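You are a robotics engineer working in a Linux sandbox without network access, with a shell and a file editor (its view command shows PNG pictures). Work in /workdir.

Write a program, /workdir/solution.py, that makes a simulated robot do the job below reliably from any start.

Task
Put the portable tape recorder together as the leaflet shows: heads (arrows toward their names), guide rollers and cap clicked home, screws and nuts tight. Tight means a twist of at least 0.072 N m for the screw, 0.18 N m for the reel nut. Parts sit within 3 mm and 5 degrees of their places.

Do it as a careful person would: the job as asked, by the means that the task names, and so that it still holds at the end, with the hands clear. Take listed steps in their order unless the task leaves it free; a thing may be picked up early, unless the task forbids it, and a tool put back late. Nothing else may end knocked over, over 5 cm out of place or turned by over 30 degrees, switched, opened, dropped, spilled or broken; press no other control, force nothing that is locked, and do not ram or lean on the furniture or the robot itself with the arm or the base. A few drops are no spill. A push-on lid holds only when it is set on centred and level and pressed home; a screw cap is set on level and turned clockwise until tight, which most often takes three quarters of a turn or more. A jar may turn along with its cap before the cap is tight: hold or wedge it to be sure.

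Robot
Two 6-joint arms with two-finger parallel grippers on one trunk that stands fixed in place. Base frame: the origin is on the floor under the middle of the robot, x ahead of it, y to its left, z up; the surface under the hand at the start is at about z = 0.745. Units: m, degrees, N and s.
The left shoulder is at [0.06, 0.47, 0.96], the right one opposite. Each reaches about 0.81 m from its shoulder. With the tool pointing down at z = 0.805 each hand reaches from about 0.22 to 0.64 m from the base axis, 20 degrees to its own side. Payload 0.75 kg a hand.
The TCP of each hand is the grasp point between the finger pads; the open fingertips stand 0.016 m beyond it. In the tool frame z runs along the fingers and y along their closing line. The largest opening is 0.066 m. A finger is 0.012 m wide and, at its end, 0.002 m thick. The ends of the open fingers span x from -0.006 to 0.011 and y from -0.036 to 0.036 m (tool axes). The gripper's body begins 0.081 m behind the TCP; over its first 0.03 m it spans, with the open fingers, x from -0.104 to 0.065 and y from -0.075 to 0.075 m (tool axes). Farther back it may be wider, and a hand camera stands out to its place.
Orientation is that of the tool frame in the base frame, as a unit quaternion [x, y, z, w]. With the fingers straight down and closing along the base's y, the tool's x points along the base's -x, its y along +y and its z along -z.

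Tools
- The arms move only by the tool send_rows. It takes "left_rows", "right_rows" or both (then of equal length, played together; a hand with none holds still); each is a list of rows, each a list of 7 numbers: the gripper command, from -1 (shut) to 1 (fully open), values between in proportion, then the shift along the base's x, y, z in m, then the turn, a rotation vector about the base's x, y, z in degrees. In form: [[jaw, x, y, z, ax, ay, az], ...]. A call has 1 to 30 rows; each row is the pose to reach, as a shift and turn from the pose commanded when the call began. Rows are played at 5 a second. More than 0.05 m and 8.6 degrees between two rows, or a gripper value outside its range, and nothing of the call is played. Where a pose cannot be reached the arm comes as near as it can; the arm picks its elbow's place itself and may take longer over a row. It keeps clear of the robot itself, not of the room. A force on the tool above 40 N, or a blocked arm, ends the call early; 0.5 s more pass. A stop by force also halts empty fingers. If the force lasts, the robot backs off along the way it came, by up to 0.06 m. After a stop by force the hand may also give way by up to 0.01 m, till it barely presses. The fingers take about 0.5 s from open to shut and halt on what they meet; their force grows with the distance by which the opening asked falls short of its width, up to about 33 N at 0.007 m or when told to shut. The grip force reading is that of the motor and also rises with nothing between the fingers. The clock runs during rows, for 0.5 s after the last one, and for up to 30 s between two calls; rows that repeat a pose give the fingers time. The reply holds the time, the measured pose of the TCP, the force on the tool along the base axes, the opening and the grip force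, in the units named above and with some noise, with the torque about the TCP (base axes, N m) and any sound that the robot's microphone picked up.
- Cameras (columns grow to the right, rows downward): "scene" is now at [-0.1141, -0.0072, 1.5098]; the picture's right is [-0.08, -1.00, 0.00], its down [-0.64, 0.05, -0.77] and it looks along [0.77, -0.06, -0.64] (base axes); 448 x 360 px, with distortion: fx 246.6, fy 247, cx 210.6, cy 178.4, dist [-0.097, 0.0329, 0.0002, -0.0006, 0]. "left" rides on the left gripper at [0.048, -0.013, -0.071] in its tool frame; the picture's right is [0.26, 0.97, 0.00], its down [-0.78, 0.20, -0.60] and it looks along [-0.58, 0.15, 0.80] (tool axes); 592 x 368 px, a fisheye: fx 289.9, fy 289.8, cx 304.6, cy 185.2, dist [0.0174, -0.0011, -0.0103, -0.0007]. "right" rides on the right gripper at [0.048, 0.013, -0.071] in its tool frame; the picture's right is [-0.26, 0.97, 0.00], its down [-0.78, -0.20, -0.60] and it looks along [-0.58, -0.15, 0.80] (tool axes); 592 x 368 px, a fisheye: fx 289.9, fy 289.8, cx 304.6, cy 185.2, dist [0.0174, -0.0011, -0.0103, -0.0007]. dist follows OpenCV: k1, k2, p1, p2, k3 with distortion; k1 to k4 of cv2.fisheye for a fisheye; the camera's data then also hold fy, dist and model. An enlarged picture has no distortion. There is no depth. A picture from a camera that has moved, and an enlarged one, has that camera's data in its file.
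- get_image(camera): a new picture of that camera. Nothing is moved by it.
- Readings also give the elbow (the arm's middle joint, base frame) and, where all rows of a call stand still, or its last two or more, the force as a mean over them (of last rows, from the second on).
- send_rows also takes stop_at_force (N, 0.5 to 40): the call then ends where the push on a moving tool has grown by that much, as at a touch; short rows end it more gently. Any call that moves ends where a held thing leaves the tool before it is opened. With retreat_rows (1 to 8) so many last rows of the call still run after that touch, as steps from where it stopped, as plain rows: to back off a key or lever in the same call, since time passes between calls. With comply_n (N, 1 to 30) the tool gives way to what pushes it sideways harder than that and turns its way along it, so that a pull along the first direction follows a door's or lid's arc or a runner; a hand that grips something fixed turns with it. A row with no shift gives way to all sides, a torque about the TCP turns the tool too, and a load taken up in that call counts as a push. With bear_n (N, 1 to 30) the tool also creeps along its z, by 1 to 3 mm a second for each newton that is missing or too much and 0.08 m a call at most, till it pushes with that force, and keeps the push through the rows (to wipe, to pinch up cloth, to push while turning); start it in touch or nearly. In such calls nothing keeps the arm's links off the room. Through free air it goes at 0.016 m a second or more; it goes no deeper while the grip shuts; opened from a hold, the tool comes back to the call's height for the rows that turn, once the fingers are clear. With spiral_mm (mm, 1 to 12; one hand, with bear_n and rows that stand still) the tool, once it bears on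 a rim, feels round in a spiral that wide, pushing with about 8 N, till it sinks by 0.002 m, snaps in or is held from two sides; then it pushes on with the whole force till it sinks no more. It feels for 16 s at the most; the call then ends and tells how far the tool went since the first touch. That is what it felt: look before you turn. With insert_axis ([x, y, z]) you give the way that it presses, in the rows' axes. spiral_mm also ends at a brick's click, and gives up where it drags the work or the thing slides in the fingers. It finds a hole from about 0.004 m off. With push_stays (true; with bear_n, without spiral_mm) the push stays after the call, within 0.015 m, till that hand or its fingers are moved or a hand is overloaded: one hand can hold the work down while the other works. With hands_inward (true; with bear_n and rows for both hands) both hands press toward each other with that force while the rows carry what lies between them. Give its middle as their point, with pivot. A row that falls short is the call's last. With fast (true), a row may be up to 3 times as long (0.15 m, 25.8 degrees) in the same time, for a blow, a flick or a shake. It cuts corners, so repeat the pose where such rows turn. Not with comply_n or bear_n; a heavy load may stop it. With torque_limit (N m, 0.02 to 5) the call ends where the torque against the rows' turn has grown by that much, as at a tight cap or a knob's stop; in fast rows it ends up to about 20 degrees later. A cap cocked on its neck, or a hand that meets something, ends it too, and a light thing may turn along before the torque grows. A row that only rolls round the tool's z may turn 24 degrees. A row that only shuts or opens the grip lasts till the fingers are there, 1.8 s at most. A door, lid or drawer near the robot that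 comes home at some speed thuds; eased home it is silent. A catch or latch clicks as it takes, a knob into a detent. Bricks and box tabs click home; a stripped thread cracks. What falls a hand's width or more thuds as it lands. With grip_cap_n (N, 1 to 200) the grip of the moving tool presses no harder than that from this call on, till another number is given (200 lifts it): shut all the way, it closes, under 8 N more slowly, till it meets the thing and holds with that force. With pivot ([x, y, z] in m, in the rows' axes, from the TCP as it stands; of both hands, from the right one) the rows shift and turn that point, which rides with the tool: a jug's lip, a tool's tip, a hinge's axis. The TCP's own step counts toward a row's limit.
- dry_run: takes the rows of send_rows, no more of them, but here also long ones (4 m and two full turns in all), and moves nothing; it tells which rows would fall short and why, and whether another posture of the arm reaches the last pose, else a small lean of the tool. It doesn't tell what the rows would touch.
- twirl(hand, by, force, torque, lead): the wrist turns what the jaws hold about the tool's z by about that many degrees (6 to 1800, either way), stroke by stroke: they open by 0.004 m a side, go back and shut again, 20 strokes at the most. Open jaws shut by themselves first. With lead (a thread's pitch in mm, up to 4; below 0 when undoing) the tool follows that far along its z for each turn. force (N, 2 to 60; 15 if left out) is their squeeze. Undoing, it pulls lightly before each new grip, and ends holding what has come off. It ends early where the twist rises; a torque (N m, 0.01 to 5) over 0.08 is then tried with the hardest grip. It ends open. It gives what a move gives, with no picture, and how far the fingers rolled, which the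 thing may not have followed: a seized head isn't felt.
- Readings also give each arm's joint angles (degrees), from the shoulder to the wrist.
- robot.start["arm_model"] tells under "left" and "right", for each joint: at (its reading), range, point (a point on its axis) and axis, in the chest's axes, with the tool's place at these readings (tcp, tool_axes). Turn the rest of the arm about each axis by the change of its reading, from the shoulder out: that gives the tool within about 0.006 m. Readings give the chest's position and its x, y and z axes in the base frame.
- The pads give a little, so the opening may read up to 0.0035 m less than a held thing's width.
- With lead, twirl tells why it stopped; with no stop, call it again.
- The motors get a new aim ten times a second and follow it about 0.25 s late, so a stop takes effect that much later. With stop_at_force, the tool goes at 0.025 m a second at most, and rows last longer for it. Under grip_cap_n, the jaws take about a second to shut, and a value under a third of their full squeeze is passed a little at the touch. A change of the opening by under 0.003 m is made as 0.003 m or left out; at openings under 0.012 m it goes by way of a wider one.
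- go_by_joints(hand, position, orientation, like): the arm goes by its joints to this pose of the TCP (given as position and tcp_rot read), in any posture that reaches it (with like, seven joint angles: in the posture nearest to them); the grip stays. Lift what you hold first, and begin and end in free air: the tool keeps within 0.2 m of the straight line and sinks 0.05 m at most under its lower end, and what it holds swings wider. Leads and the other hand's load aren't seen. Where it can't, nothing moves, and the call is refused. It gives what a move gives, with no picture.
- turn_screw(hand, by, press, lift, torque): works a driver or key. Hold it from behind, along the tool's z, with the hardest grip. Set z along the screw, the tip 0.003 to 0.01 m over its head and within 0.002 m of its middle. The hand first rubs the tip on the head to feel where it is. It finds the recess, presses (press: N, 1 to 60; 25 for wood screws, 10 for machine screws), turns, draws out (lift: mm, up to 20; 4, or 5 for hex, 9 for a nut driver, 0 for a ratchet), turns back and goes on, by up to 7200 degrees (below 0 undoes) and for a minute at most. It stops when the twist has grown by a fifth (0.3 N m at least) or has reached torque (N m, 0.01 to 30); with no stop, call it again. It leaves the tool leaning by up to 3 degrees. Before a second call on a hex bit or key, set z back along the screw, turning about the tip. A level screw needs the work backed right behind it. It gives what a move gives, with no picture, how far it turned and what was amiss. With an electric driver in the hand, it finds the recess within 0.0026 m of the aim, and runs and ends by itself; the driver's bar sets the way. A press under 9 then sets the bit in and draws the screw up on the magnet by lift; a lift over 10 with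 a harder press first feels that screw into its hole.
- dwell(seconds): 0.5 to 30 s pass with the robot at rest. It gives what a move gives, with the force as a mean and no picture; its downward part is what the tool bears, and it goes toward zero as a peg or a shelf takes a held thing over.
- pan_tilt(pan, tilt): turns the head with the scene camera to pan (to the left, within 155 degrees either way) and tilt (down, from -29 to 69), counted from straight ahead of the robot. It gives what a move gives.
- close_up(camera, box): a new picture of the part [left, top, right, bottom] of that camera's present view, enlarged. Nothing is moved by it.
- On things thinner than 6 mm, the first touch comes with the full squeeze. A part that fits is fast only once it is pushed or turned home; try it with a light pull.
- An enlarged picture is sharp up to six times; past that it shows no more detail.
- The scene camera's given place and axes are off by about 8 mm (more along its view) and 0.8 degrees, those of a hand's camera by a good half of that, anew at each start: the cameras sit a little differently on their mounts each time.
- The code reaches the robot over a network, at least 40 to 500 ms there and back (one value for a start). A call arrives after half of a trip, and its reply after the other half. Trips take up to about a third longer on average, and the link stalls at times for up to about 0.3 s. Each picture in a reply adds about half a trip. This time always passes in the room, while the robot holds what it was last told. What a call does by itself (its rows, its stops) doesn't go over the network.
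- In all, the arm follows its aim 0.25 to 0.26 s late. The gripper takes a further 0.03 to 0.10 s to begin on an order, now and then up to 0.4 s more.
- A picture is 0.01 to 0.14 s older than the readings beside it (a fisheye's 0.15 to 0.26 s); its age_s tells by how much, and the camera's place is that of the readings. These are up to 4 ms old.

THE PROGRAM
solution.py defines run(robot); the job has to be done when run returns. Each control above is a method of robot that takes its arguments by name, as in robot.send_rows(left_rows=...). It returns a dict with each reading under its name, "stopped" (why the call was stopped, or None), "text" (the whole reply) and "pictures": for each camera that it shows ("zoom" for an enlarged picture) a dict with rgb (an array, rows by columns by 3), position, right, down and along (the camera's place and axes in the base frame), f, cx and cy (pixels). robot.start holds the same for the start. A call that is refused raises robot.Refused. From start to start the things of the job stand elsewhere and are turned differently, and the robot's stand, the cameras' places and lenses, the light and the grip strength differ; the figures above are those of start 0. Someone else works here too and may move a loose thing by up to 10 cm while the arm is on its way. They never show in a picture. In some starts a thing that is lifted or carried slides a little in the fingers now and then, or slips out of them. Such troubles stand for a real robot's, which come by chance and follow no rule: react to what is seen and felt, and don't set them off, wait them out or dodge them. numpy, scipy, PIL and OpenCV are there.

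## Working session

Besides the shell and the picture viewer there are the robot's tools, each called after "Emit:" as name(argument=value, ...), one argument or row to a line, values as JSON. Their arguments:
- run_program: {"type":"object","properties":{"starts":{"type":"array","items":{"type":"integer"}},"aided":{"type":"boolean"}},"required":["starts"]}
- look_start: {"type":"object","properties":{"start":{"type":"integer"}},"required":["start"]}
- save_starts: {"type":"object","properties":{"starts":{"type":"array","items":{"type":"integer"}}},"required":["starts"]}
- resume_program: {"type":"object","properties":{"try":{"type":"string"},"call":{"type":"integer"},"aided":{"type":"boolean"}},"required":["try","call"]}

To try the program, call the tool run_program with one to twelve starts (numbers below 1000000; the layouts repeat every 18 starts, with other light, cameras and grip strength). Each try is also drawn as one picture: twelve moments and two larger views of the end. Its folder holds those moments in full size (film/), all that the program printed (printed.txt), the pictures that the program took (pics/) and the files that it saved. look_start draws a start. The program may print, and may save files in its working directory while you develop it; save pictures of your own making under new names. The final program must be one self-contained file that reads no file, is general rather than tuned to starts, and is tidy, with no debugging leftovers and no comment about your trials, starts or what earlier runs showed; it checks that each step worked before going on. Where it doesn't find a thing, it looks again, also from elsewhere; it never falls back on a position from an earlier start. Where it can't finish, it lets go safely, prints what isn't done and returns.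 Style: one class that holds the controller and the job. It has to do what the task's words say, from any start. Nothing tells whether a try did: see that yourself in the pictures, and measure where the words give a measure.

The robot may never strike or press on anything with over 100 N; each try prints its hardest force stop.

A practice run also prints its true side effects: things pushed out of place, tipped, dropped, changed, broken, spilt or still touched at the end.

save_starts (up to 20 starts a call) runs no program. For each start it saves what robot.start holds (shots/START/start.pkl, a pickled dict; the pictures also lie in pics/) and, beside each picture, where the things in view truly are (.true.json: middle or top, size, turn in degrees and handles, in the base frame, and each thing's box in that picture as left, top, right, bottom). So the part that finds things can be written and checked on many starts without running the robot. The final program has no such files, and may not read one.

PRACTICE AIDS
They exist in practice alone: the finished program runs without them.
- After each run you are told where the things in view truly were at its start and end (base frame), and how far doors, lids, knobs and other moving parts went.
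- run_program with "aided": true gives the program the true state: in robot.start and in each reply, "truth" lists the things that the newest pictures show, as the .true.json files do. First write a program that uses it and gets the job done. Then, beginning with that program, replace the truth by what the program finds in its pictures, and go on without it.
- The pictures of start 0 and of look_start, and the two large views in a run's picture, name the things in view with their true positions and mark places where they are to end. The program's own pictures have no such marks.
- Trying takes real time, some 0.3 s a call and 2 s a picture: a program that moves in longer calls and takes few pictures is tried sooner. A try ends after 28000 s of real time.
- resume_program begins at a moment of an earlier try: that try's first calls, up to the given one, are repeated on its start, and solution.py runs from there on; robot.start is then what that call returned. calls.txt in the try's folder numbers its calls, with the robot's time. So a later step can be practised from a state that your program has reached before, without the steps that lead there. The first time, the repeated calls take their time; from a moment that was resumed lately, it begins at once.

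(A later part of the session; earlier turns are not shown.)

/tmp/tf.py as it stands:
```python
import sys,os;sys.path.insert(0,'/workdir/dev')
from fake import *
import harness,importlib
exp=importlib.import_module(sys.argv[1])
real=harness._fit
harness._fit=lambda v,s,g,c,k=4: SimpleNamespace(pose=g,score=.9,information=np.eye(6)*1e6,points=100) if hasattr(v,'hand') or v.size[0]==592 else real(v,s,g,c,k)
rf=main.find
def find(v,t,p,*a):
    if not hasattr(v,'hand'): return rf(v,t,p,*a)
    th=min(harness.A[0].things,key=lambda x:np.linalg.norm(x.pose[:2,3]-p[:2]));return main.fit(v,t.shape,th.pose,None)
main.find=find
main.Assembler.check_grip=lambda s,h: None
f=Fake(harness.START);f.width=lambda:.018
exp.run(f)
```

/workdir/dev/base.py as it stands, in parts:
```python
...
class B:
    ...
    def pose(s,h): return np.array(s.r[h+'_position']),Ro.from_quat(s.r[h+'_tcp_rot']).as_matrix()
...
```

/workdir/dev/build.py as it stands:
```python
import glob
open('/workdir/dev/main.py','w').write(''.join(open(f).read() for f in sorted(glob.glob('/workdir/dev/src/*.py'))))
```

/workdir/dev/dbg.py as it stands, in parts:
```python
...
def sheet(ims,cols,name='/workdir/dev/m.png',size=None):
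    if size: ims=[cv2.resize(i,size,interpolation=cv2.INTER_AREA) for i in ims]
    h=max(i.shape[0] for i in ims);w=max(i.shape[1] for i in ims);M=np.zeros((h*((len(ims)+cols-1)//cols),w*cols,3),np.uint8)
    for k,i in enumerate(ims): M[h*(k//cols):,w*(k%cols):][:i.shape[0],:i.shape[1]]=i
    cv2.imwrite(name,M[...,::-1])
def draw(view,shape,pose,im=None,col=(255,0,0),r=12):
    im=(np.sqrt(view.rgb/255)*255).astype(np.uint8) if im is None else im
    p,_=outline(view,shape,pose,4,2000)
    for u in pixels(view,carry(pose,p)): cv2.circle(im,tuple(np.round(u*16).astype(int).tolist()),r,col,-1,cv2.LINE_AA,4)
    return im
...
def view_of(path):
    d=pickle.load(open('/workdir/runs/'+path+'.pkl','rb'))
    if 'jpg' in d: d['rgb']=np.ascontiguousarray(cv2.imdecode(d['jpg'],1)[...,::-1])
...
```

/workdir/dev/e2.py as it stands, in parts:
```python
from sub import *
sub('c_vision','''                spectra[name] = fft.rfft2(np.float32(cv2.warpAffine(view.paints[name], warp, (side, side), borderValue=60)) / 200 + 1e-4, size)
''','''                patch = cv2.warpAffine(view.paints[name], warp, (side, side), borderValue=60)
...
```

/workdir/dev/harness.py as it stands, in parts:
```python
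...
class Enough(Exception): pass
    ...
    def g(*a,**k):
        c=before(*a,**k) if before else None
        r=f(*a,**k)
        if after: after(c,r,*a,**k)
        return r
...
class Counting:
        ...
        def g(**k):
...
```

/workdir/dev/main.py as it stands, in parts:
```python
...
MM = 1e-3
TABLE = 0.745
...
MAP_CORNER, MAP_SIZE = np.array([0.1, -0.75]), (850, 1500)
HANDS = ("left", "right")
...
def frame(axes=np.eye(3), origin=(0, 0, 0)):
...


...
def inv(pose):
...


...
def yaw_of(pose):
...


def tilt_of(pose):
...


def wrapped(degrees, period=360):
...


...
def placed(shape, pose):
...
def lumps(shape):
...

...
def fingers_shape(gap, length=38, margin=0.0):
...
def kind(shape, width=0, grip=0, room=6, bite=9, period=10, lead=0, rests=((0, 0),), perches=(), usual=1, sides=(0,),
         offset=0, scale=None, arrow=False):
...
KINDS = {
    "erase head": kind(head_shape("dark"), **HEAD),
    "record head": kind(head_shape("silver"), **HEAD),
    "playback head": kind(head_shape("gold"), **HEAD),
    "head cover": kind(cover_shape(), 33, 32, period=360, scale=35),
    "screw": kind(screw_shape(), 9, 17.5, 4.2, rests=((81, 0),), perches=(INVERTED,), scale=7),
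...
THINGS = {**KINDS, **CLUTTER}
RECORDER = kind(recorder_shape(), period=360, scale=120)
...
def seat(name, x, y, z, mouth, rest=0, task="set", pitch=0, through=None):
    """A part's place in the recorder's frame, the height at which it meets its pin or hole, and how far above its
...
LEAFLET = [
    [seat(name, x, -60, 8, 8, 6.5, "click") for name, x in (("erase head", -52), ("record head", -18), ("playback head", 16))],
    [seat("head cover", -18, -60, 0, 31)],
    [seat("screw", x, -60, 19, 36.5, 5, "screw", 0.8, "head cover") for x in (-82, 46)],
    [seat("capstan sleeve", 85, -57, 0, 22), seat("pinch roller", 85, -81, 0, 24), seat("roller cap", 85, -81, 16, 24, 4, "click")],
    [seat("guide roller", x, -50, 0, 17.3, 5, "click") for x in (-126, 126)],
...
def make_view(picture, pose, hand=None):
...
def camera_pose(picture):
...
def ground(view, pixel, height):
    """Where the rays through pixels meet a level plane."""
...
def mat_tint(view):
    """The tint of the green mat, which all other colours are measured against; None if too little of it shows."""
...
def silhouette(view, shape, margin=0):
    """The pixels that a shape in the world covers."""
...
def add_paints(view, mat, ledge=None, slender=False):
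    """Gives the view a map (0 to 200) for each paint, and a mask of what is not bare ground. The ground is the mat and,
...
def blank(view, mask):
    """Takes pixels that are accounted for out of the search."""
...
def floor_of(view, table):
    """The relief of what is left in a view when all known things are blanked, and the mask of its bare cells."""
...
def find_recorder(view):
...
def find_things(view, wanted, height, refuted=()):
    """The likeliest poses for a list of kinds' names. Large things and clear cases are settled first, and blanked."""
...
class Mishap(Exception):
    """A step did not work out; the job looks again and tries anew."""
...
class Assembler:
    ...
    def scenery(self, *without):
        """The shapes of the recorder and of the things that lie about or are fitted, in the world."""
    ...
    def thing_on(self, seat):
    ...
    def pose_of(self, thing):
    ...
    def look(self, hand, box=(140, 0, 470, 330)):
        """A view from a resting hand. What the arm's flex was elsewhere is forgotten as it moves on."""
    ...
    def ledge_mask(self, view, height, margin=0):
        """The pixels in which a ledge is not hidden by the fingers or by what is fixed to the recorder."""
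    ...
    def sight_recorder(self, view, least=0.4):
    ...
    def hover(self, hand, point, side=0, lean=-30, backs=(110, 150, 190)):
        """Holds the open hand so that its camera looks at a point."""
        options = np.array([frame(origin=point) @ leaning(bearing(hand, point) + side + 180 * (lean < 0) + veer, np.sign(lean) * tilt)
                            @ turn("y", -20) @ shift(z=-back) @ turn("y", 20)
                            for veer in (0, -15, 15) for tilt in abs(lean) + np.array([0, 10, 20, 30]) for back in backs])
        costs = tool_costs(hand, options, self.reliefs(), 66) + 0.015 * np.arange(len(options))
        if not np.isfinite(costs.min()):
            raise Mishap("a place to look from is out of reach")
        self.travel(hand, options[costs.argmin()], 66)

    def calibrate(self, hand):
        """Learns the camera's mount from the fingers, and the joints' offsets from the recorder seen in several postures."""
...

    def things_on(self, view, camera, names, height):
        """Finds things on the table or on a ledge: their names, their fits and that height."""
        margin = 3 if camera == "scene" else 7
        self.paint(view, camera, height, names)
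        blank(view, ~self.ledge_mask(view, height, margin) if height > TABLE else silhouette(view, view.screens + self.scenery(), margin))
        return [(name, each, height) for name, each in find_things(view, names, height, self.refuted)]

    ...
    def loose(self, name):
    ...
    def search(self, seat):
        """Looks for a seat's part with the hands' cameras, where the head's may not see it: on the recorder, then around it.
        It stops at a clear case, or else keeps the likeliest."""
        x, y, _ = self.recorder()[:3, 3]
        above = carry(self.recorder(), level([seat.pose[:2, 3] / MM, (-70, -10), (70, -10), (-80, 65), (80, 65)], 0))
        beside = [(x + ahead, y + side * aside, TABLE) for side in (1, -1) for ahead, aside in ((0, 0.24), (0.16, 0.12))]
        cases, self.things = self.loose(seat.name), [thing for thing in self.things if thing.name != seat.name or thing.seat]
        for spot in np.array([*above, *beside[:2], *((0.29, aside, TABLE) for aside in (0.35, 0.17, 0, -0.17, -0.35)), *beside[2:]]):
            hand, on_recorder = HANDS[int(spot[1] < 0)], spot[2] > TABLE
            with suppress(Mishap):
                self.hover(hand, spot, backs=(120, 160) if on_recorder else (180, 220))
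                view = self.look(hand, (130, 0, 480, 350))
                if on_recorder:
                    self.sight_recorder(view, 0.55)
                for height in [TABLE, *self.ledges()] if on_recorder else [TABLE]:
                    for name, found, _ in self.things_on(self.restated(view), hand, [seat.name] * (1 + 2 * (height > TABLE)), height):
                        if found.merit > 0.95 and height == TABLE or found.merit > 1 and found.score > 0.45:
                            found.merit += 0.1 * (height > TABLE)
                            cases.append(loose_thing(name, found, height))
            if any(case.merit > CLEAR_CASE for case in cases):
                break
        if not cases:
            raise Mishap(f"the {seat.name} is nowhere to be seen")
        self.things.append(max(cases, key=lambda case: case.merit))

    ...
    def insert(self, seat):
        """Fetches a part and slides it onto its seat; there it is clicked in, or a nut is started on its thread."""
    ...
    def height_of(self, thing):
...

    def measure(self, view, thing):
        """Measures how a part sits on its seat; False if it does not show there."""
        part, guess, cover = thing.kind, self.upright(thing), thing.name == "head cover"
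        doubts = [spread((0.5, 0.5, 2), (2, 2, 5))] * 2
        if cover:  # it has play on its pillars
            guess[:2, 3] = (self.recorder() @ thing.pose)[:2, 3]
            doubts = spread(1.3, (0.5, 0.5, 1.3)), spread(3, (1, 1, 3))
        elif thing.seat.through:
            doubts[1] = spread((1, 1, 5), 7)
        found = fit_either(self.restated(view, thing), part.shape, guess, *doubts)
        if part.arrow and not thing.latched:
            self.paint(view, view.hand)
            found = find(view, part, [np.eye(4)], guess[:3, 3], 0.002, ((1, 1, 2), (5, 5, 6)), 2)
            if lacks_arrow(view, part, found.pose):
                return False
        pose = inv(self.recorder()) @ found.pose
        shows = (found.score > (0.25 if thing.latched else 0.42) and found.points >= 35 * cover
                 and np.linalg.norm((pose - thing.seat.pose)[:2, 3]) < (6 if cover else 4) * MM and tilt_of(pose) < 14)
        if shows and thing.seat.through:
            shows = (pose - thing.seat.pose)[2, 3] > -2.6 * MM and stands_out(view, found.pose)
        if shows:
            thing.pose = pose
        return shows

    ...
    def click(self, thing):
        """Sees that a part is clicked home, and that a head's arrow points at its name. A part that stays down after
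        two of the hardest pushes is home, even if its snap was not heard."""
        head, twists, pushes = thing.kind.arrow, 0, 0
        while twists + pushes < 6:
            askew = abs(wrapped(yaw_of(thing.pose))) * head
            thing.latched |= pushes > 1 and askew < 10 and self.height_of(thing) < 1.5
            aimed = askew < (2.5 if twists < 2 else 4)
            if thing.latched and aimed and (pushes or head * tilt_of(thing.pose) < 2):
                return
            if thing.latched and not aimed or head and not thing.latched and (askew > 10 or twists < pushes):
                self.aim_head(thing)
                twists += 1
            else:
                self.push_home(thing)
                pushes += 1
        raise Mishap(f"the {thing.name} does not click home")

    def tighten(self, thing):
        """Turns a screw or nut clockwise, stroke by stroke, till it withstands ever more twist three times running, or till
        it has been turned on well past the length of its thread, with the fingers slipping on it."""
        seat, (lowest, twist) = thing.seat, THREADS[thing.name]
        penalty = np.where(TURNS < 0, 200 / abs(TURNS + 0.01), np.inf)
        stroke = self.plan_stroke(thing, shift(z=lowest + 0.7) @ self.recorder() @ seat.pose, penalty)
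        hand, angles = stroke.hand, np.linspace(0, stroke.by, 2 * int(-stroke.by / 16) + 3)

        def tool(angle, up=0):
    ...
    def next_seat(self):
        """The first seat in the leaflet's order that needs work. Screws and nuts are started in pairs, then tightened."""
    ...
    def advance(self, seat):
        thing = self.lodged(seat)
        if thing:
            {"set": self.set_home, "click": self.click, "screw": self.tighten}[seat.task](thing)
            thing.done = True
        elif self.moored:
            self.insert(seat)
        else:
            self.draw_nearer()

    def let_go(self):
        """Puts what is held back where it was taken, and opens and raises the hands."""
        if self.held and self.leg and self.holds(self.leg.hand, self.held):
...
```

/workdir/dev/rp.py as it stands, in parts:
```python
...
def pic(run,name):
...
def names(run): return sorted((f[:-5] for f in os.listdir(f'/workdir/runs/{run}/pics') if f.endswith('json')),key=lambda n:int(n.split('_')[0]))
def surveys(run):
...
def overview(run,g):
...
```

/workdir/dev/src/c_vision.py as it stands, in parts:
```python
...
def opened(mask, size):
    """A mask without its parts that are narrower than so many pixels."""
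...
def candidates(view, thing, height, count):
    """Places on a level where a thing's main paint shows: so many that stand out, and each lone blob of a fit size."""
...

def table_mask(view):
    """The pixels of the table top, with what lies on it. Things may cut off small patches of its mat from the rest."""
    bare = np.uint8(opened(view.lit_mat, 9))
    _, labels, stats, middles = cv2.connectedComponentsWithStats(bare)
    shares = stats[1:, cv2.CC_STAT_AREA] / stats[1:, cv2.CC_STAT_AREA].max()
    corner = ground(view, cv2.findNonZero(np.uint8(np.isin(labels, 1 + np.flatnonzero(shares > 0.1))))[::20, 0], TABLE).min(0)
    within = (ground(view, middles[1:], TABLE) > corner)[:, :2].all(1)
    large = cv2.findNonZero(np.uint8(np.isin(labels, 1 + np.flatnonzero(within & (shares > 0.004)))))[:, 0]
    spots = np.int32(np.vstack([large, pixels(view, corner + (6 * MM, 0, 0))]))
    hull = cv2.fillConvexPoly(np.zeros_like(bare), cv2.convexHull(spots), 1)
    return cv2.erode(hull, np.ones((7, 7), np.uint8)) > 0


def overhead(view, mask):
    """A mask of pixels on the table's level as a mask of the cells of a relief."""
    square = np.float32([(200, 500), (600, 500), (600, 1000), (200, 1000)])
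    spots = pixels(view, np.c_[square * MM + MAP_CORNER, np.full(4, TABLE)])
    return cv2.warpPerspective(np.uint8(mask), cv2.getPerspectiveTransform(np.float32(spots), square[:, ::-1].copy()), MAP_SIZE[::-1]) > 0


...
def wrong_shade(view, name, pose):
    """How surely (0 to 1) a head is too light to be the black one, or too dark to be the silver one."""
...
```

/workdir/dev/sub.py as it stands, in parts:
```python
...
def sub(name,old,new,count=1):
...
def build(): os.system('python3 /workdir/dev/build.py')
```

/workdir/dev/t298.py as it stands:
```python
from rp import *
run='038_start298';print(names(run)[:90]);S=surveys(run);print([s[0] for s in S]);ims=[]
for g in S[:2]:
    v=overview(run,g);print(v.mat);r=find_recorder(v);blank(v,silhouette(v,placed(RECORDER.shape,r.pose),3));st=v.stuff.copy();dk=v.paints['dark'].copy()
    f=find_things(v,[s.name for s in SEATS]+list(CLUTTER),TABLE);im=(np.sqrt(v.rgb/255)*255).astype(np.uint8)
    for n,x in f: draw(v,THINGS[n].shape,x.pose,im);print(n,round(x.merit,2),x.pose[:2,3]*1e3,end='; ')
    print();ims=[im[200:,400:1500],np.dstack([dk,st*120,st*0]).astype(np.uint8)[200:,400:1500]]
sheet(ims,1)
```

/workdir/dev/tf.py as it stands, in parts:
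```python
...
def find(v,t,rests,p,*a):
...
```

Emit:
resume_program(
  try="038_start295",
  call=777,
  aided=true,
)

```text
start 295: the program ran to its end; ended at 1496 s after 25 calls; force stops 0; side effects: none; picture: runs/039_start295/film.png
truly, at the start (base frame, m): portable tape recorder middle [0.514, -0.05, 0.798], turned -90.0 degrees; head cover middle [0.363, -0.054, 0.762], turned -87.0 degrees; reel table middle [0.38, 0.183, 0.752], turned 110.0 degrees; empty reel middle [0.624, 0.303, 0.75], turned -164.0 degrees; reel table middle [0.447, -0.308, 0.752], turned 89.0 degrees; empty reel middle [0.585, -0.317, 0.75], turned -129.0 degrees; capstan sleeve middle [0.355, -0.357, 0.755], turned -145.0 degrees; pinch roller middle [0.368, -0.224, 0.753], turned -22.0 degrees; erase head middle [0.347, -0.161, 0.754], turned -3.0 degrees; record head middle [0.417, 0.35, 0.754], turned 0.0 degrees; playback head middle [0.292, 0.228, 0.754], turned -155.0 degrees; screw middle [0.42, -0.255, 0.748], turned -96.0 degrees; screw middle [0.459, 0.19, 0.749], turned -34.0 degrees; guide roller middle [0.336, 0.321, 0.754], turned -125.0 degrees; guide roller middle [0.316, -0.391, 0.754], turned -166.0 degrees; roller cap middle [0.36, 0.066, 0.751], turned -105.0 degrees
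truly, at the end (base frame, m): portable tape recorder middle [0.514, -0.05, 0.798], turned -90.0 degrees; head cover middle [0.461, -0.033, 0.832], turned -90.0 degrees; reel table middle [0.38, 0.183, 0.752], turned 110.0 degrees; empty reel middle [0.624, 0.303, 0.75], turned -164.0 degrees; reel table middle [0.447, -0.308, 0.752], turned 89.0 degrees; empty reel middle [0.585, -0.317, 0.75], turned -129.0 degrees; capstan sleeve middle [0.463, -0.135, 0.825], turned -67.0 degrees; pinch roller middle [0.439, -0.135, 0.823], turned 24.0 degrees; erase head middle [0.462, -0.009, 0.832], turned -8.0 degrees; record head middle [0.46, -0.032, 0.829], turned -90.0 degrees; playback head middle [0.46, -0.066, 0.829], turned -91.0 degrees; screw middle [0.46, -0.096, 0.843], turned 115.0 degrees; screw middle [0.46, 0.032, 0.843], turned -150.0 degrees; guide roller middle [0.336, 0.321, 0.754], turned -125.0 degrees; guide roller middle [0.316, -0.391, 0.754], turned -166.0 degrees; roller cap middle [0.439, -0.135, 0.837], turned -76.0 degrees
start [] None [0.4348, -0.1399, 0.8766] [0.2, -0.2, -3.1] [('pinch roller', [0.438, -0.135, 0.823], 0), ('roller cap', [0.439, -0.135, 0.837], 0)]
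shut [] None [0.4347, -0.1398, 0.8776] [-0.1, 0.2, -2.6] [('pinch roller', [0.438, -0.135, 0.823], 0), ('roller cap', [0.439, -0.135, 0.837], 0)]
down [] None [0.4398, -0.1362, 0.879] [0.6, 0.5, 1.2] [('pinch roller', [0.438, -0.135, 0.823], 0), ('roller cap', [0.439, -0.135, 0.837], 0)]
0 [] None [0.4398, -0.1358, 0.8751] [0.3, 1.0, 2.4] [('pinch roller', [0.438, -0.135, 0.823], 0), ('roller cap', [0.439, -0.135, 0.837], 0)]
1 [] None [0.4393, -0.1362, 0.8707] [1.3, 0.6, 2.4] [('pinch roller', [0.438, -0.135, 0.823], 0), ('roller cap', [0.439, -0.135, 0.837], 0)]
2 [] None [0.4391, -0.1359, 0.8669] [0.5, 1.4, 1.9] [('pinch roller', [0.438, -0.135, 0.823], 0), ('roller cap', [0.439, -0.135, 0.837], 0)]
3 [] None [0.4396, -0.1357, 0.8648] [-0.2, -0.2, 4.2] [('pinch roller', [0.438, -0.135, 0.823], 0), ('roller cap', [0.439, -0.135, 0.837], 0)]
4 [] None [0.44, -0.1351, 0.8644] [-1.0, -0.9, 9.2] [('pinch roller', [0.438, -0.135, 0.823], 0), ('roller cap', [0.439, -0.135, 0.837], 0)]
5 [] None [0.4407, -0.1345, 0.8644] [-2.4, -4.0, 13.0] [('pinch roller', [0.439, -0.135, 0.823], 0), ('roller cap', [0.439, -0.135, 0.837], 0)]
6 [] None [0.4419, -0.1335, 0.8643] [-4.5, -4.9, 17.4] [('pinch roller', [0.439, -0.135, 0.823], 0), ('roller cap', [0.439, -0.135, 0.837], 0)]
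7 [] None [0.4421, -0.1334, 0.8642] [-5.8, -7.9, 24.2] [('pinch roller', [0.439, -0.135, 0.823], 0), ('roller cap', [0.439, -0.135, 0.837], 1)]
8 [] None [0.4424, -0.1333, 0.8641] [-9.7, -10.1, 29.8] [('pinch roller', [0.439, -0.135, 0.823], 0), ('roller cap', [0.439, -0.135, 0.837], 1)]
up [] None [0.4346, -0.1395, 0.875] [-0.8, -0.1, -1.9] [('pinch roller', [0.439, -0.135, 0.823], 0), ('roller cap', [0.439, -0.135, 0.837], 0)]
```

```bash
cd /workdir; cp dev/main_038.py solution.py
```

```text
(no output)
```

```bash
cd /workdir/dev; cat > ed_tmp.py <<'EOF'
from sub import *
sub('f_job','''    def measure(self, view, thing):
        """Measures how a part sits on its seat; False if it does not show there."""''','''    def measure(self, view, thing, least=0.25):
        """Measures how a part sits on its seat; False if it does not show there."""''')
sub('f_job','(0.25 if thing.latched else 0.42)','(least if thing.latched else 0.42)')
sub('f_job','''        if not np.isfinite(costs.min()):
            raise Mishap(f"the top of the {thing.name} is out of reach")
''','''        if not np.isfinite(costs.min()):
            if thing.latched:
                return
            raise Mishap(f"the top of the {thing.name} is out of reach")
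''')
sub('f_job','''        two of the hardest pushes is home, even if its snap was not heard."""''','''        two of the hardest pushes is home, even if its snap was not heard. The cap's height tells too little to spare it a push."""''')
sub('f_job','''            if thing.latched and aimed and (pushes or head * tilt_of(thing.pose) < 2):
''','''            down = head * tilt_of(thing.pose) < 2 and thing.name != "roller cap"
            if thing.latched and aimed and (pushes or down):
''')
sub('f_job','''    def tighten(self, thing):''','''    def review(self, things):
        """Looks again at clicked parts, which later work may have disturbed, and sets right those that clearly are off."""
        for thing in things:
            spot = self.pose_of(thing)[:3, 3]
            hand = HANDS[int(spot[1] < 0)]
            with suppress(Mishap):
                self.hover(hand, spot, backs=(70, 100))
                view = self.look(hand)
                if self.sight_recorder(view) and self.measure(view, thing, 0.6):
                    askew = np.hypot(wrapped(yaw_of(thing.pose)), tilt_of(thing.pose))
                    thing.done = askew < 3.5 if thing.kind.arrow else self.height_of(thing) < 1.8
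            if not thing.done:
                self.click(thing)
                thing.done = True

    def tighten(self, thing):''')
sub('f_job','''            thing.done = True
        elif self.moored:
            self.insert(seat)
''','''            thing.done = True
            if not self.next_seat():
                self.review([thing for thing in self.things if thing.seat and thing.name == "roller cap"])
        elif self.moored:
            if seat.name == "head cover":
                self.review([self.thing_on(each) for each in LEAFLET[0]])
            self.insert(seat)
''')
sub('c_vision','''    return cv2.erode(hull, np.ones((7, 7), np.uint8)) > 0
''','''    top = cv2.erode(hull, np.ones((7, 7), np.uint8)) > 0
    return top & ~front_face(view, top)
''')
sub('c_vision','''def table_mask(view):''','''def front_face(view, top):
    """The long, dim strip that the table's side may leave along the near edge of a mask of its top."""
    edge = top & ~np.roll(top, -22, 0)
    dim = np.uint8(edge & view.stuff & (view.light < -0.3))
    return cv2.morphologyEx(dim, cv2.MORPH_OPEN, np.ones((1, 81), np.uint8), borderValue=0) > 0


def table_mask(view):''')
build()
EOF
python3 ed_tmp.py; time python3 t298.py | tail -4; cat t_surv2.py
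```

```text
[ 4.42 -0.12 -0.16]
block 1.55 [395.79 240.88]; head cover 1.28 [545.08 374.36]; empty reel 1.42 [ 609.76 -140.49]; reel table 1.44 [434.22 457.14]; reel table 1.35 [ 413.83 -165.2 ]; screwdriver 1.11 [394.2    5.94]; guide roller 1.33 [ 491.82 -206.48]; guide roller 1.28 [454.68 366.85]; reel nut 1.28 [ 488.78 -256.15]; screw 1.32 [510.34 354.97]; reel nut 1.27 [492.95 198.12]; pinch roller 1.26 [ 460.89 -114.02]; playback head 1.26 [341.58 368.21]; screw 1.23 [382.03 407.93]; roller cap 1.23 [645.87 477.21]; record head 1.14 [452.33 287.48]; capstan sleeve 1.12 [ 691.73 -247.04]; erase head 0.99 [355.3   40.46]; 
[ 4.41 -0.12 -0.16]
block 1.43 [395.91 240.84]; empty reel 1.42 [ 608.99 -140.34]; reel table 1.46 [434.21 457.15]; reel table 1.35 [ 413.86 -165.18]; head cover 1.24 [544.74 373.85]; screwdriver 1.07 [399.21   5.94]; guide roller 1.28 [454.62 366.82]; guide roller 1.28 [ 491.76 -206.48]; pinch roller 1.28 [ 460.7  -113.81]; reel nut 1.3 [ 488.48 -256.06]; screw 1.31 [509.79 354.53]; reel nut 1.26 [356.17 -17.99]; playback head 1.26 [341.41 368.1 ]; roller cap 1.23 [645.94 477.11]; screw 1.21 [381.97 407.94]; capstan sleeve 1.12 [ 687.53 -236.04]; record head 1.02 [452.8  288.23]; erase head 0.95 [355.29  40.54]; 
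from dbg import *
def survey(tag):
    v=view_of(tag+'/v001');add_paints(v,mat_tint(v));v.table=table_mask(v);blank(v,~v.table)
    R=find_recorder(v).pose;T=truth_of(int(tag.split('start')[1]));rec=[t for t in T if 'tape' in t['name']][0]
    W=frame(turn('z',rec['yaw'])[:3,:3],(0,0,0));W[:3,3]=np.array(rec['centre'])-W[:3,:3]@RECORDER.middle;W[2,3]=TABLE+DECK
    v.pose=W@inv(R)@v.pose;blank(v,silhouette(v,placed(lumps(RECORDER.shape),W),3))
    found=find_things(v,[x.name for x in SEATS]+list(CLUTTER),TABLE);out=[]
    for n,f in found:
        k=THINGS[n];c=carry(f.pose,k.middle);t=min([t for t in T if t['name']==n],key=lambda t:np.linalg.norm(c[:2]-t['centre'][:2]),default=None)
        e=np.linalg.norm(c[:2]-t['centre'][:2])*1e3 if t else 0
        if e>12 and n in KINDS and (sum(x['name']==n for x in T)==sum(x.name==n for x in SEATS)) or f.merit<1.12: out.append(f'{n}:{f.merit:.2f}/{e:.0f}@{(c[:2]*1e3).round()}')
    miss=Counter([x.name for x in SEATS])-Counter(n for n,f in found)
    print(tag,len(found),*out,'MISSING' if miss else '',*miss,flush=True)
if sys.argv[1]=='-v':
    _f=main.find;del sys.argv[1]
    def f_(view,thing,*a,**k):
        r=_f(view,thing,*a,**k);n=[n for n in THINGS if THINGS[n] is thing]
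        if n and n[0] in WATCH: print(n,(r.pose[:3,3]*1e3).round(),round(r.colour,2),round(r.score,2),round(float(wrong_shade(view,n[0],r.pose)),2))
        return r
    main.find=f_;WATCH=sys.argv.pop().split(',')
for tag in sys.argv[1:]: survey(tag)
real	0m55.868s
user	1m15.346s
sys	0m0.717s
```

```bash
cd /workdir/dev; grep -n "MAP_CORNER =\|MAP_SIZE =\|MAP_CORNER," src/*.py | head -3; cat > ed_tmp.py <<'EOF'
from sub import *
sub('e_robot','''    def things_on(self, view, camera, names, height):''','''    def near_edge(self):
        """The x at which the table begins."""
        return MAP_CORNER[0] + self.bare.any(1).argmax() * MM

    def things_on(self, view, camera, names, height):''')
sub('e_robot','''        blank(view, ~self.ledge_mask(view, height, margin) if height > TABLE else silhouette(view, view.screens + self.scenery(), margin))
''','''        if height > TABLE:
            blank(view, ~self.ledge_mask(view, height, margin))
        else:
            off_table = ground(view, np.indices(view.size).T, TABLE)[..., 0] < self.near_edge()
            blank(view, off_table | silhouette(view, view.screens + self.scenery(), margin))
''')
sub('e_robot','''        cases, self.things = self.loose(seat.name), [thing for''','''        ahead = [(max(self.near_edge() + 0.05, 0.29), aside, TABLE) for aside in (0.35, 0.17, 0, -0.17, -0.35)]
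        cases, self.things = self.loose(seat.name), [thing for''')
sub('e_robot','''*((0.29, aside, TABLE) for aside in (0.35, 0.17, 0, -0.17, -0.35)), *beside[2:]]''','''*ahead, *beside[2:]]''')
sub('e_robot','''        beside = [(x + ahead, y + side * aside, TABLE) for side in (1, -1) for ahead, aside in''','''        beside = [(x + beyond, y + side * aside, TABLE) for side in (1, -1) for beyond, aside in''')
sub('e_robot','        ahead = [(max(','        in_front = [(max(')
sub('e_robot','*ahead, *beside[2:]]','*in_front, *beside[2:]]')
build()
EOF
python3 ed_tmp.py; cat > t298b.py <<'EOF'
from rp import *
run='038_start298';ims=[]
S=surveys(run);o=overview(run,S[1]);r=find_recorder(o);blank(o,silhouette(o,placed(RECORDER.shape,r.pose),3));_,bare=floor_of(o,o.table);edge=MAP_CORNER[0]+bare.any(1).argmax()*MM;print('edge',edge)
for n in ('259','262'):
    p=pic(run,n+'_zoom');v=make_view(p,camera_pose(p),'left');m=mat_tint(v);add_paints(v,np.array([4.8,-.1,-.15]) if m is None else m)
    off=ground(v,np.indices(v.size).T,TABLE)[...,0]<edge;assert off.shape==v.stuff.shape;blank(v,off)
    ims+=[(np.sqrt(v.rgb/255)*255).astype(np.uint8),np.dstack([v.paints['dark'],v.stuff*120,v.paints['ground']]).astype(np.uint8)]
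    for nm,x in find_things(v,['erase head'],TABLE): print(n,x.merit,x.colour,x.score,x.pose[:3,3])
sheet(ims,2,'/workdir/dev/m2.png')
EOF
(cd /tmp/fake/start3 && OMP_NUM_THREADS=1 timeout 560 python3 /workdir/dev/tf.py full > /tmp/smoke.txt 2>&1 &) ; OMP_NUM_THREADS=1 python3 t298b.py; cat > t_ff.py <<'EOF'
from rp import *
import main
_f=main.front_face;last=[None]
def f(v,top):
    r=_f(v,top);last[0]=r;return r
main.front_face=f;ims=[]
for run in sorted(glob.glob('/workdir/runs/038_*'))+sorted(glob.glob('/workdir/runs/037_*')):
    run=run.split('/')[-1]
    if run.startswith('038'):
        N=names(run);g=[n for n in N if n.endswith('zoom')][:20];k0=int(g[0].split('_')[0]);g=[n for i,n in enumerate(g) if int(n.split('_')[0])==k0+i];v=overview(run,g)
    else:
        v=view_of(run+'/v001');add_paints(v,mat_tint(v));v.table=table_mask(v)
    print(run,last[0].sum(),end='; ',flush=True)
    if last[0].any():
        im=(np.sqrt(v.rgb/255)*255).astype(np.uint8);ys=np.flatnonzero(last[0].any(1));im[last[0],0]=255;cv2.putText(im,run,(5,ys[0]-30),0,.8,(255,255,0),2);ims.append(im[max(ys[0]-60,0):ys[-1]+20])
sheet(ims,1)
EOF
OMP_NUM_THREADS=1 python3 t_ff.py
```

```text
src/a_geom.py:22:MAP_CORNER, MAP_SIZE = np.array([0.1, -0.75]), (850, 1500)
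src/c_vision.py:469:    spots = pixels(view, np.c_[square * MM + MAP_CORNER, np.full(4, TABLE)])
edge 0.322
038_start288 2406; 038_start289 2255; 038_start290 1050; 038_start291 7269; 038_start292 0; 038_start293 1889; 038_start294 650; 038_start295 6912; 038_start296 2090; 038_start297 2771; 038_start298 8803; 038_start299 2315; 037_start270 844; 037_start271 1984; 037_start272 2089; 037_start273 4425; 037_start274 1465; 037_start276 1799; 037_start277 2724; 037_start279 2811; 037_start280 344; 037_start282 14453; 037_start284 3297; 037_start286 1684; 
```

View /workdir/dev/m.png

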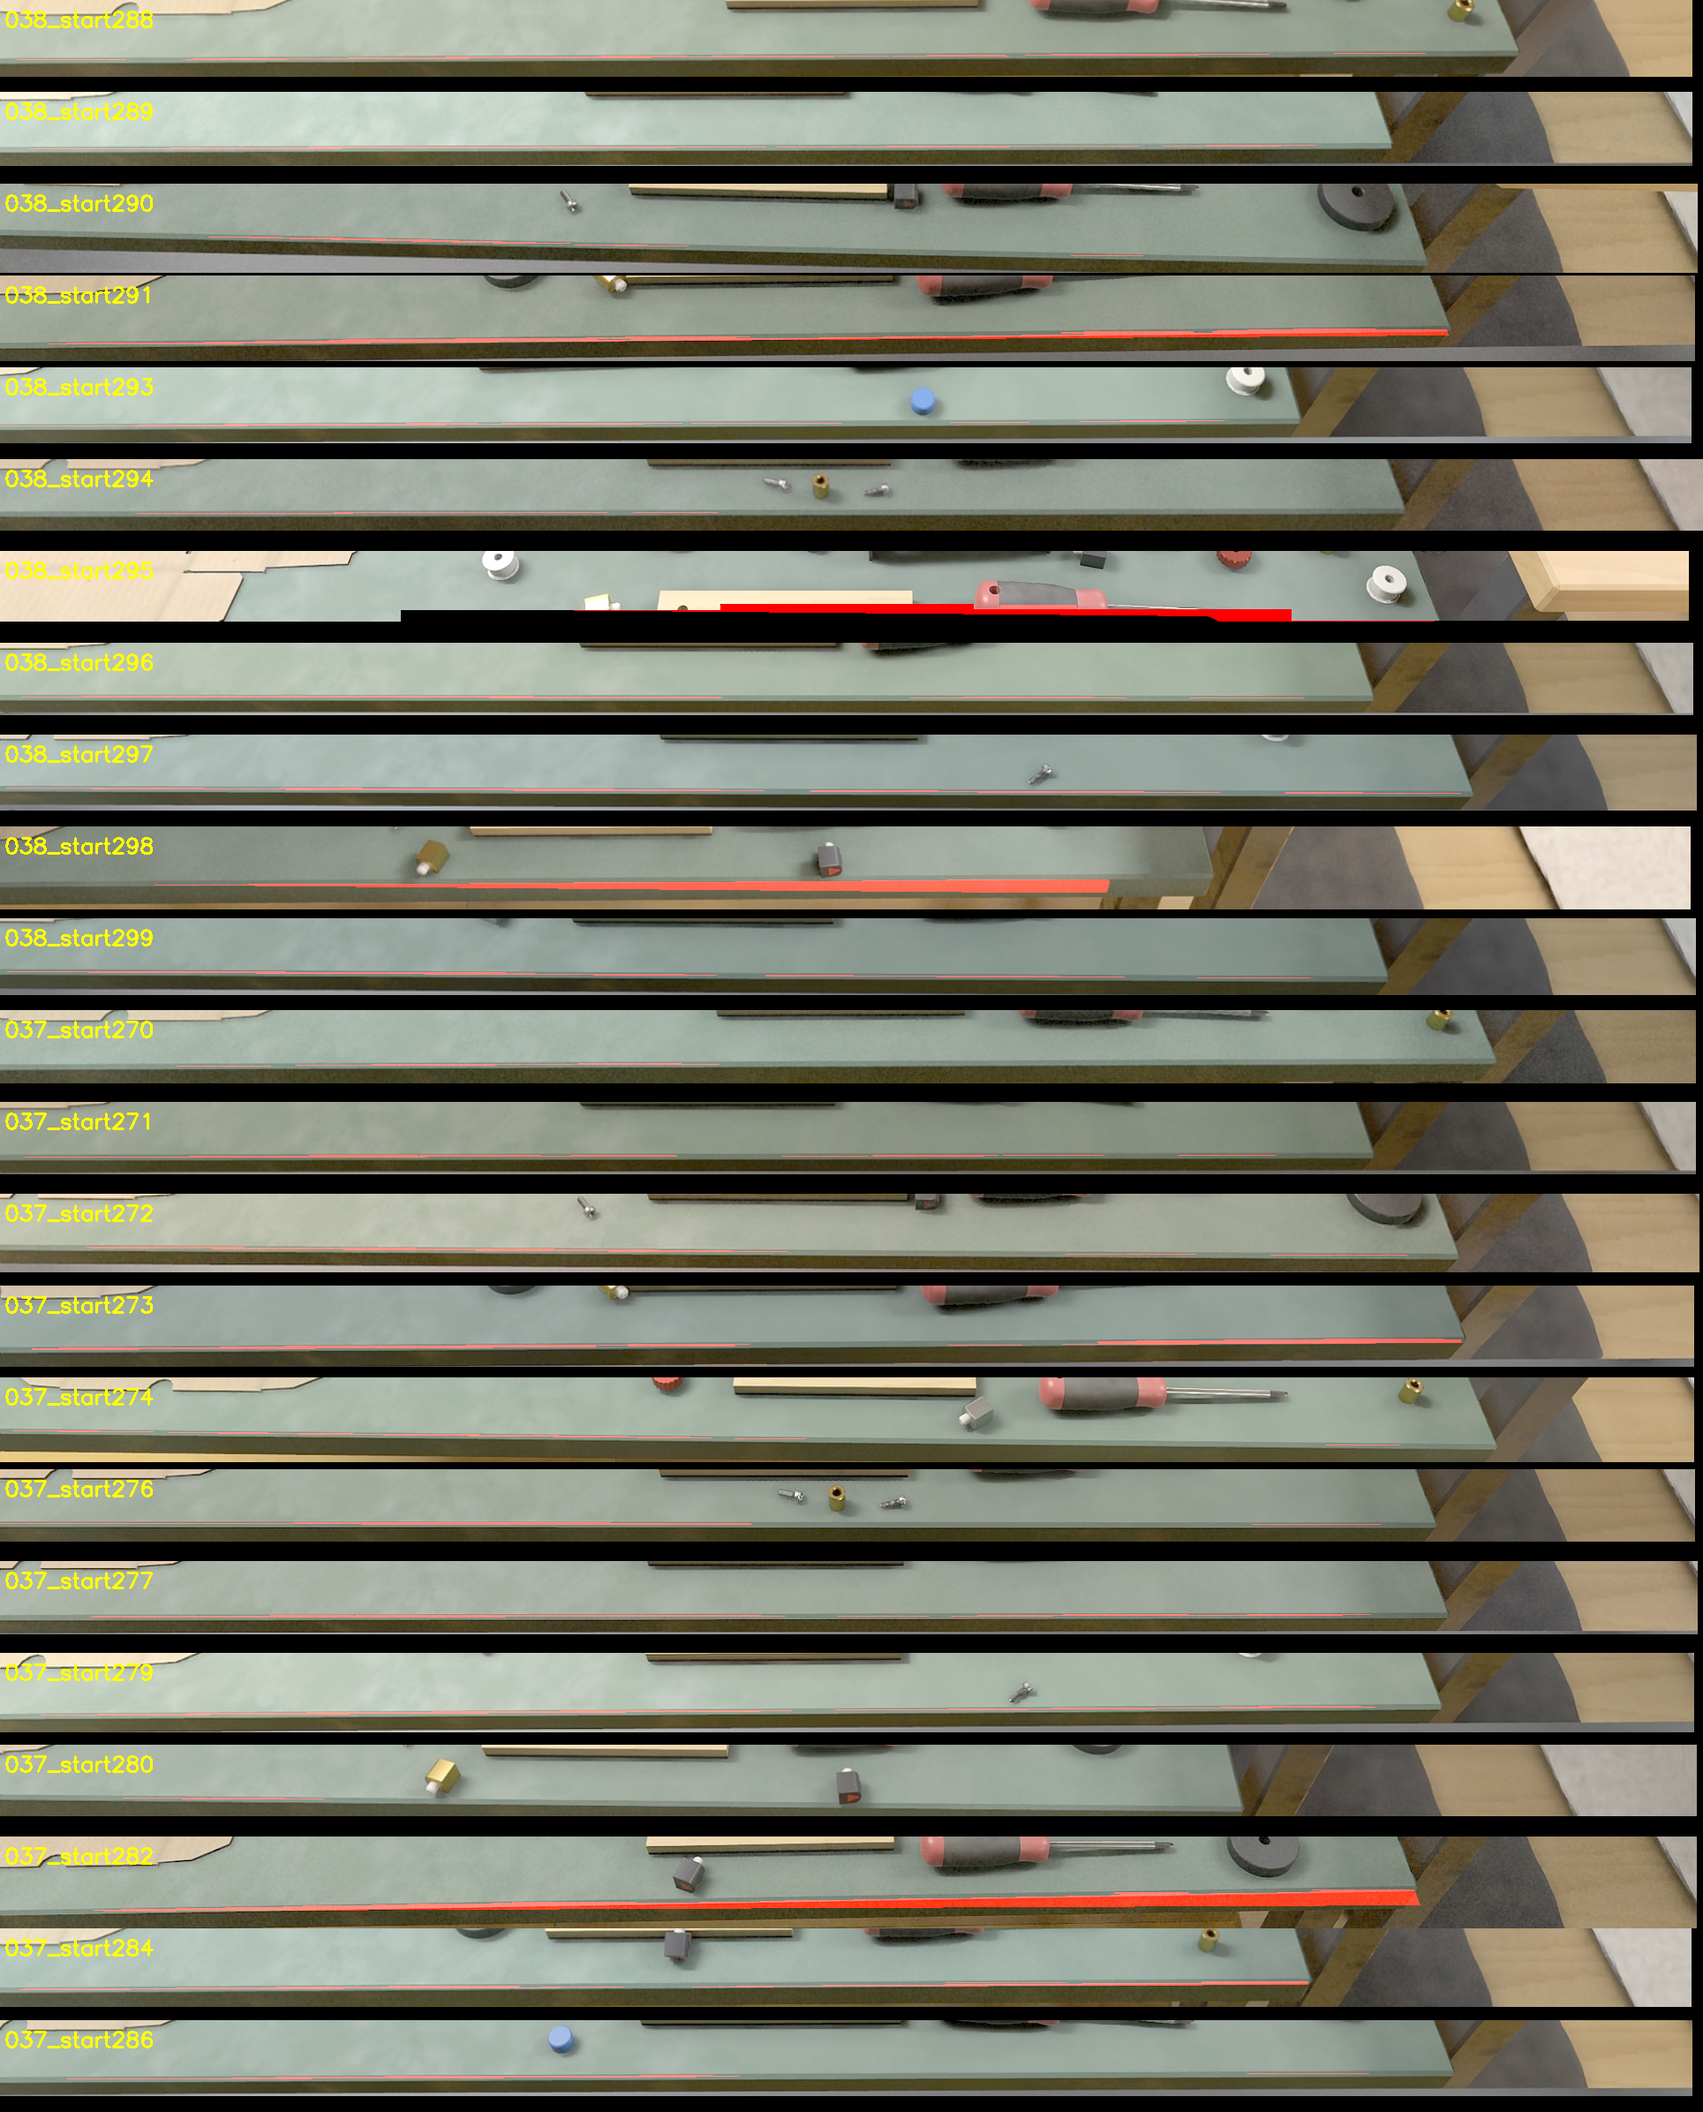

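View /workdir/dev/m2.png

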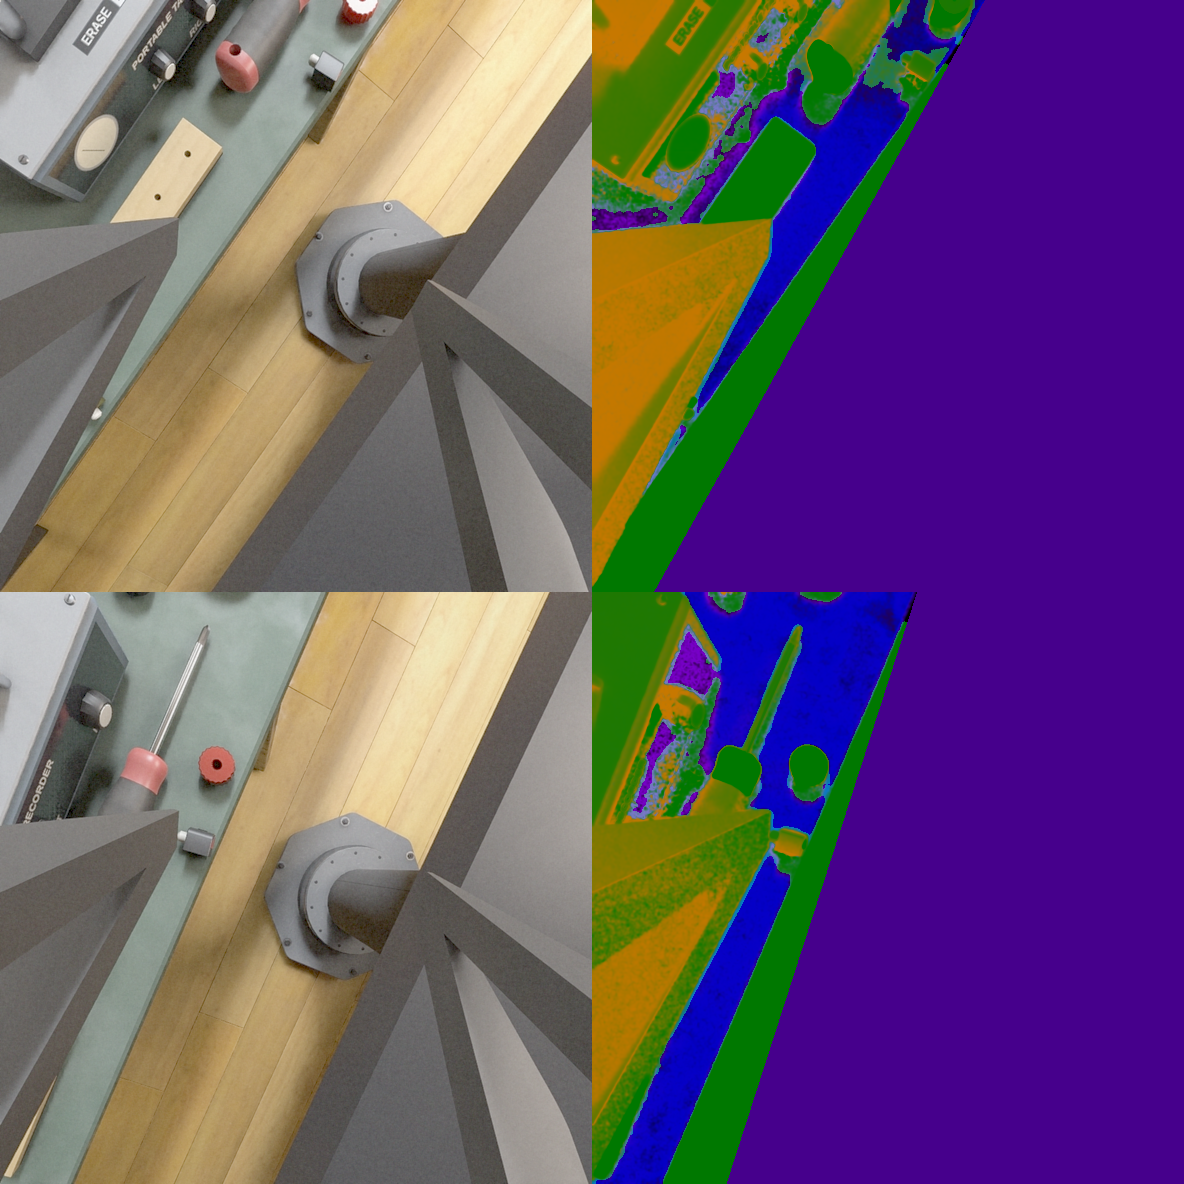

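```bash
cd /workdir/dev; cat > ed_tmp.py <<'EOF'
from sub import *
sub('e_robot','''            off_table = ground(view, np.indices(view.size).T, TABLE)[..., 0] < self.near_edge()
            blank(view, off_table | silhouette(view, view.screens + self.scenery(), margin))
''','''            blank(view, off_table(view, self.near_edge()) | silhouette(view, view.screens + self.scenery(), margin))
''')
sub('c_vision','''def overhead(view, mask):''','''def off_table(view, edge):
    """The pixels of a hand's view that lie outside the mat, about the table's near edge or before it."""
    mat = np.uint8(opened(view.lit_mat, 9))
    if mat.any():
        cv2.fillConvexPoly(mat, cv2.convexHull(cv2.findNonZero(mat)), 1)
    return (mat == 0) & (ground(view, np.indices(view.size).T, TABLE)[..., 0] < edge + 0.03)


def overhead(view, mask):''')
build()
EOF
python3 ed_tmp.py; cat > t298b.py <<'EOF'
from rp import *
run='038_start298';ims=[];edge=.322
for n,hand in (('259','left'),('262','left')):
    p=pic(run,n+'_zoom');v=make_view(p,camera_pose(p),hand);m=mat_tint(v);add_paints(v,np.array([4.8,-.1,-.15]) if m is None else m)
    s=1 if hand=='right' else -1
    mount=frame(np.array([[-.26*s,.97,0],[-.78,-.2*s,-.6],[-.58,-.15*s,.8]]).T,(.048,.013*s,-.071));u,_,w=np.linalg.svd(mount[:3,:3]);mount[:3,:3]=u@w
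    v.screens=placed(fingers_shape(66,75,1),v.pose@inv(mount))
    blank(v,off_table(v,edge)|silhouette(v,v.screens,7))
    ims+=[(np.sqrt(v.rgb/255)*255).astype(np.uint8),np.dstack([v.paints['dark'],v.stuff*120,v.paints['ground']]).astype(np.uint8)]
    for nm,x in find_things(v,['erase head'],TABLE): print(n,x.merit,x.colour,x.score,x.pose[:3,3]);draw(v,THINGS[nm].shape,x.pose,ims[-2])
sheet(ims,2,'/workdir/dev/m2.png')
EOF
OMP_NUM_THREADS=1 python3 t298b.py; time OMP_NUM_THREADS=1 timeout 300 python3 t_surv2.py 037_start282 037_start280 037_start273 037_start274 037_start284 037_start286; cat /tmp/smoke.txt | tail -5
```

```text
037_start282 19 
037_start280 19 
037_start273 19 
037_start274 19 
037_start284 19 erase head:1.05/15@[299. 170.] 
037_start286 19 
real	2m20.772s
user	2m17.636s
sys	0m0.811s
```

```bash
cd /workdir/dev; cat >> t298b.py <<'EOF'
t=KINDS['erase head'];c=candidates(v,t,TABLE,4);print([(x[:2]*1e3).round() for x in c])
_,blobs,stats,_=cv2.connectedComponentsWithStats(np.uint8(v.stuff))
for at in [np.r_[ground(v,(197,250),TABLE+.009)[:2],TABLE]]:
    f=find(v,t,t.rests+t.perches,at,.8*t.radius,((2,2,1),(.4,.4,6)));mask=silhouette(v,placed(lumps(t.shape),f.pose),3);labels,counts=np.unique(blobs[mask&v.stuff],return_counts=True)
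    body=silhouette(v,placed(t.shape[:1],f.pose))
    print('   ',at,f.colour,f.score,counts.sum()/max(stats[labels,4].sum(),1),wrong_shade(v,'erase head',f.pose),np.percentile(np.float32(v.light[body]),[10,25,50]))
EOF
OMP_NUM_THREADS=1 python3 t298b.py; cat /tmp/smoke.txt | tail -5; pgrep -f tf.py; tail -3 /tmp/fake/start3/log.txt
```

```text
[array([ 445., -117.]), array([351.,  36.]), array([462., -39.])]
    [0.36 0.03 0.74] 0.535068690776825 0.5789736666426659 0.6744913928012519 0.9218984 [-0.48 -0.38 -0.26]
6402
6404
  1276   ## 1214 ['snap']
  1277   grip 27 -> 27.0 0.0
  1277   ## 1215 ['snap']
```

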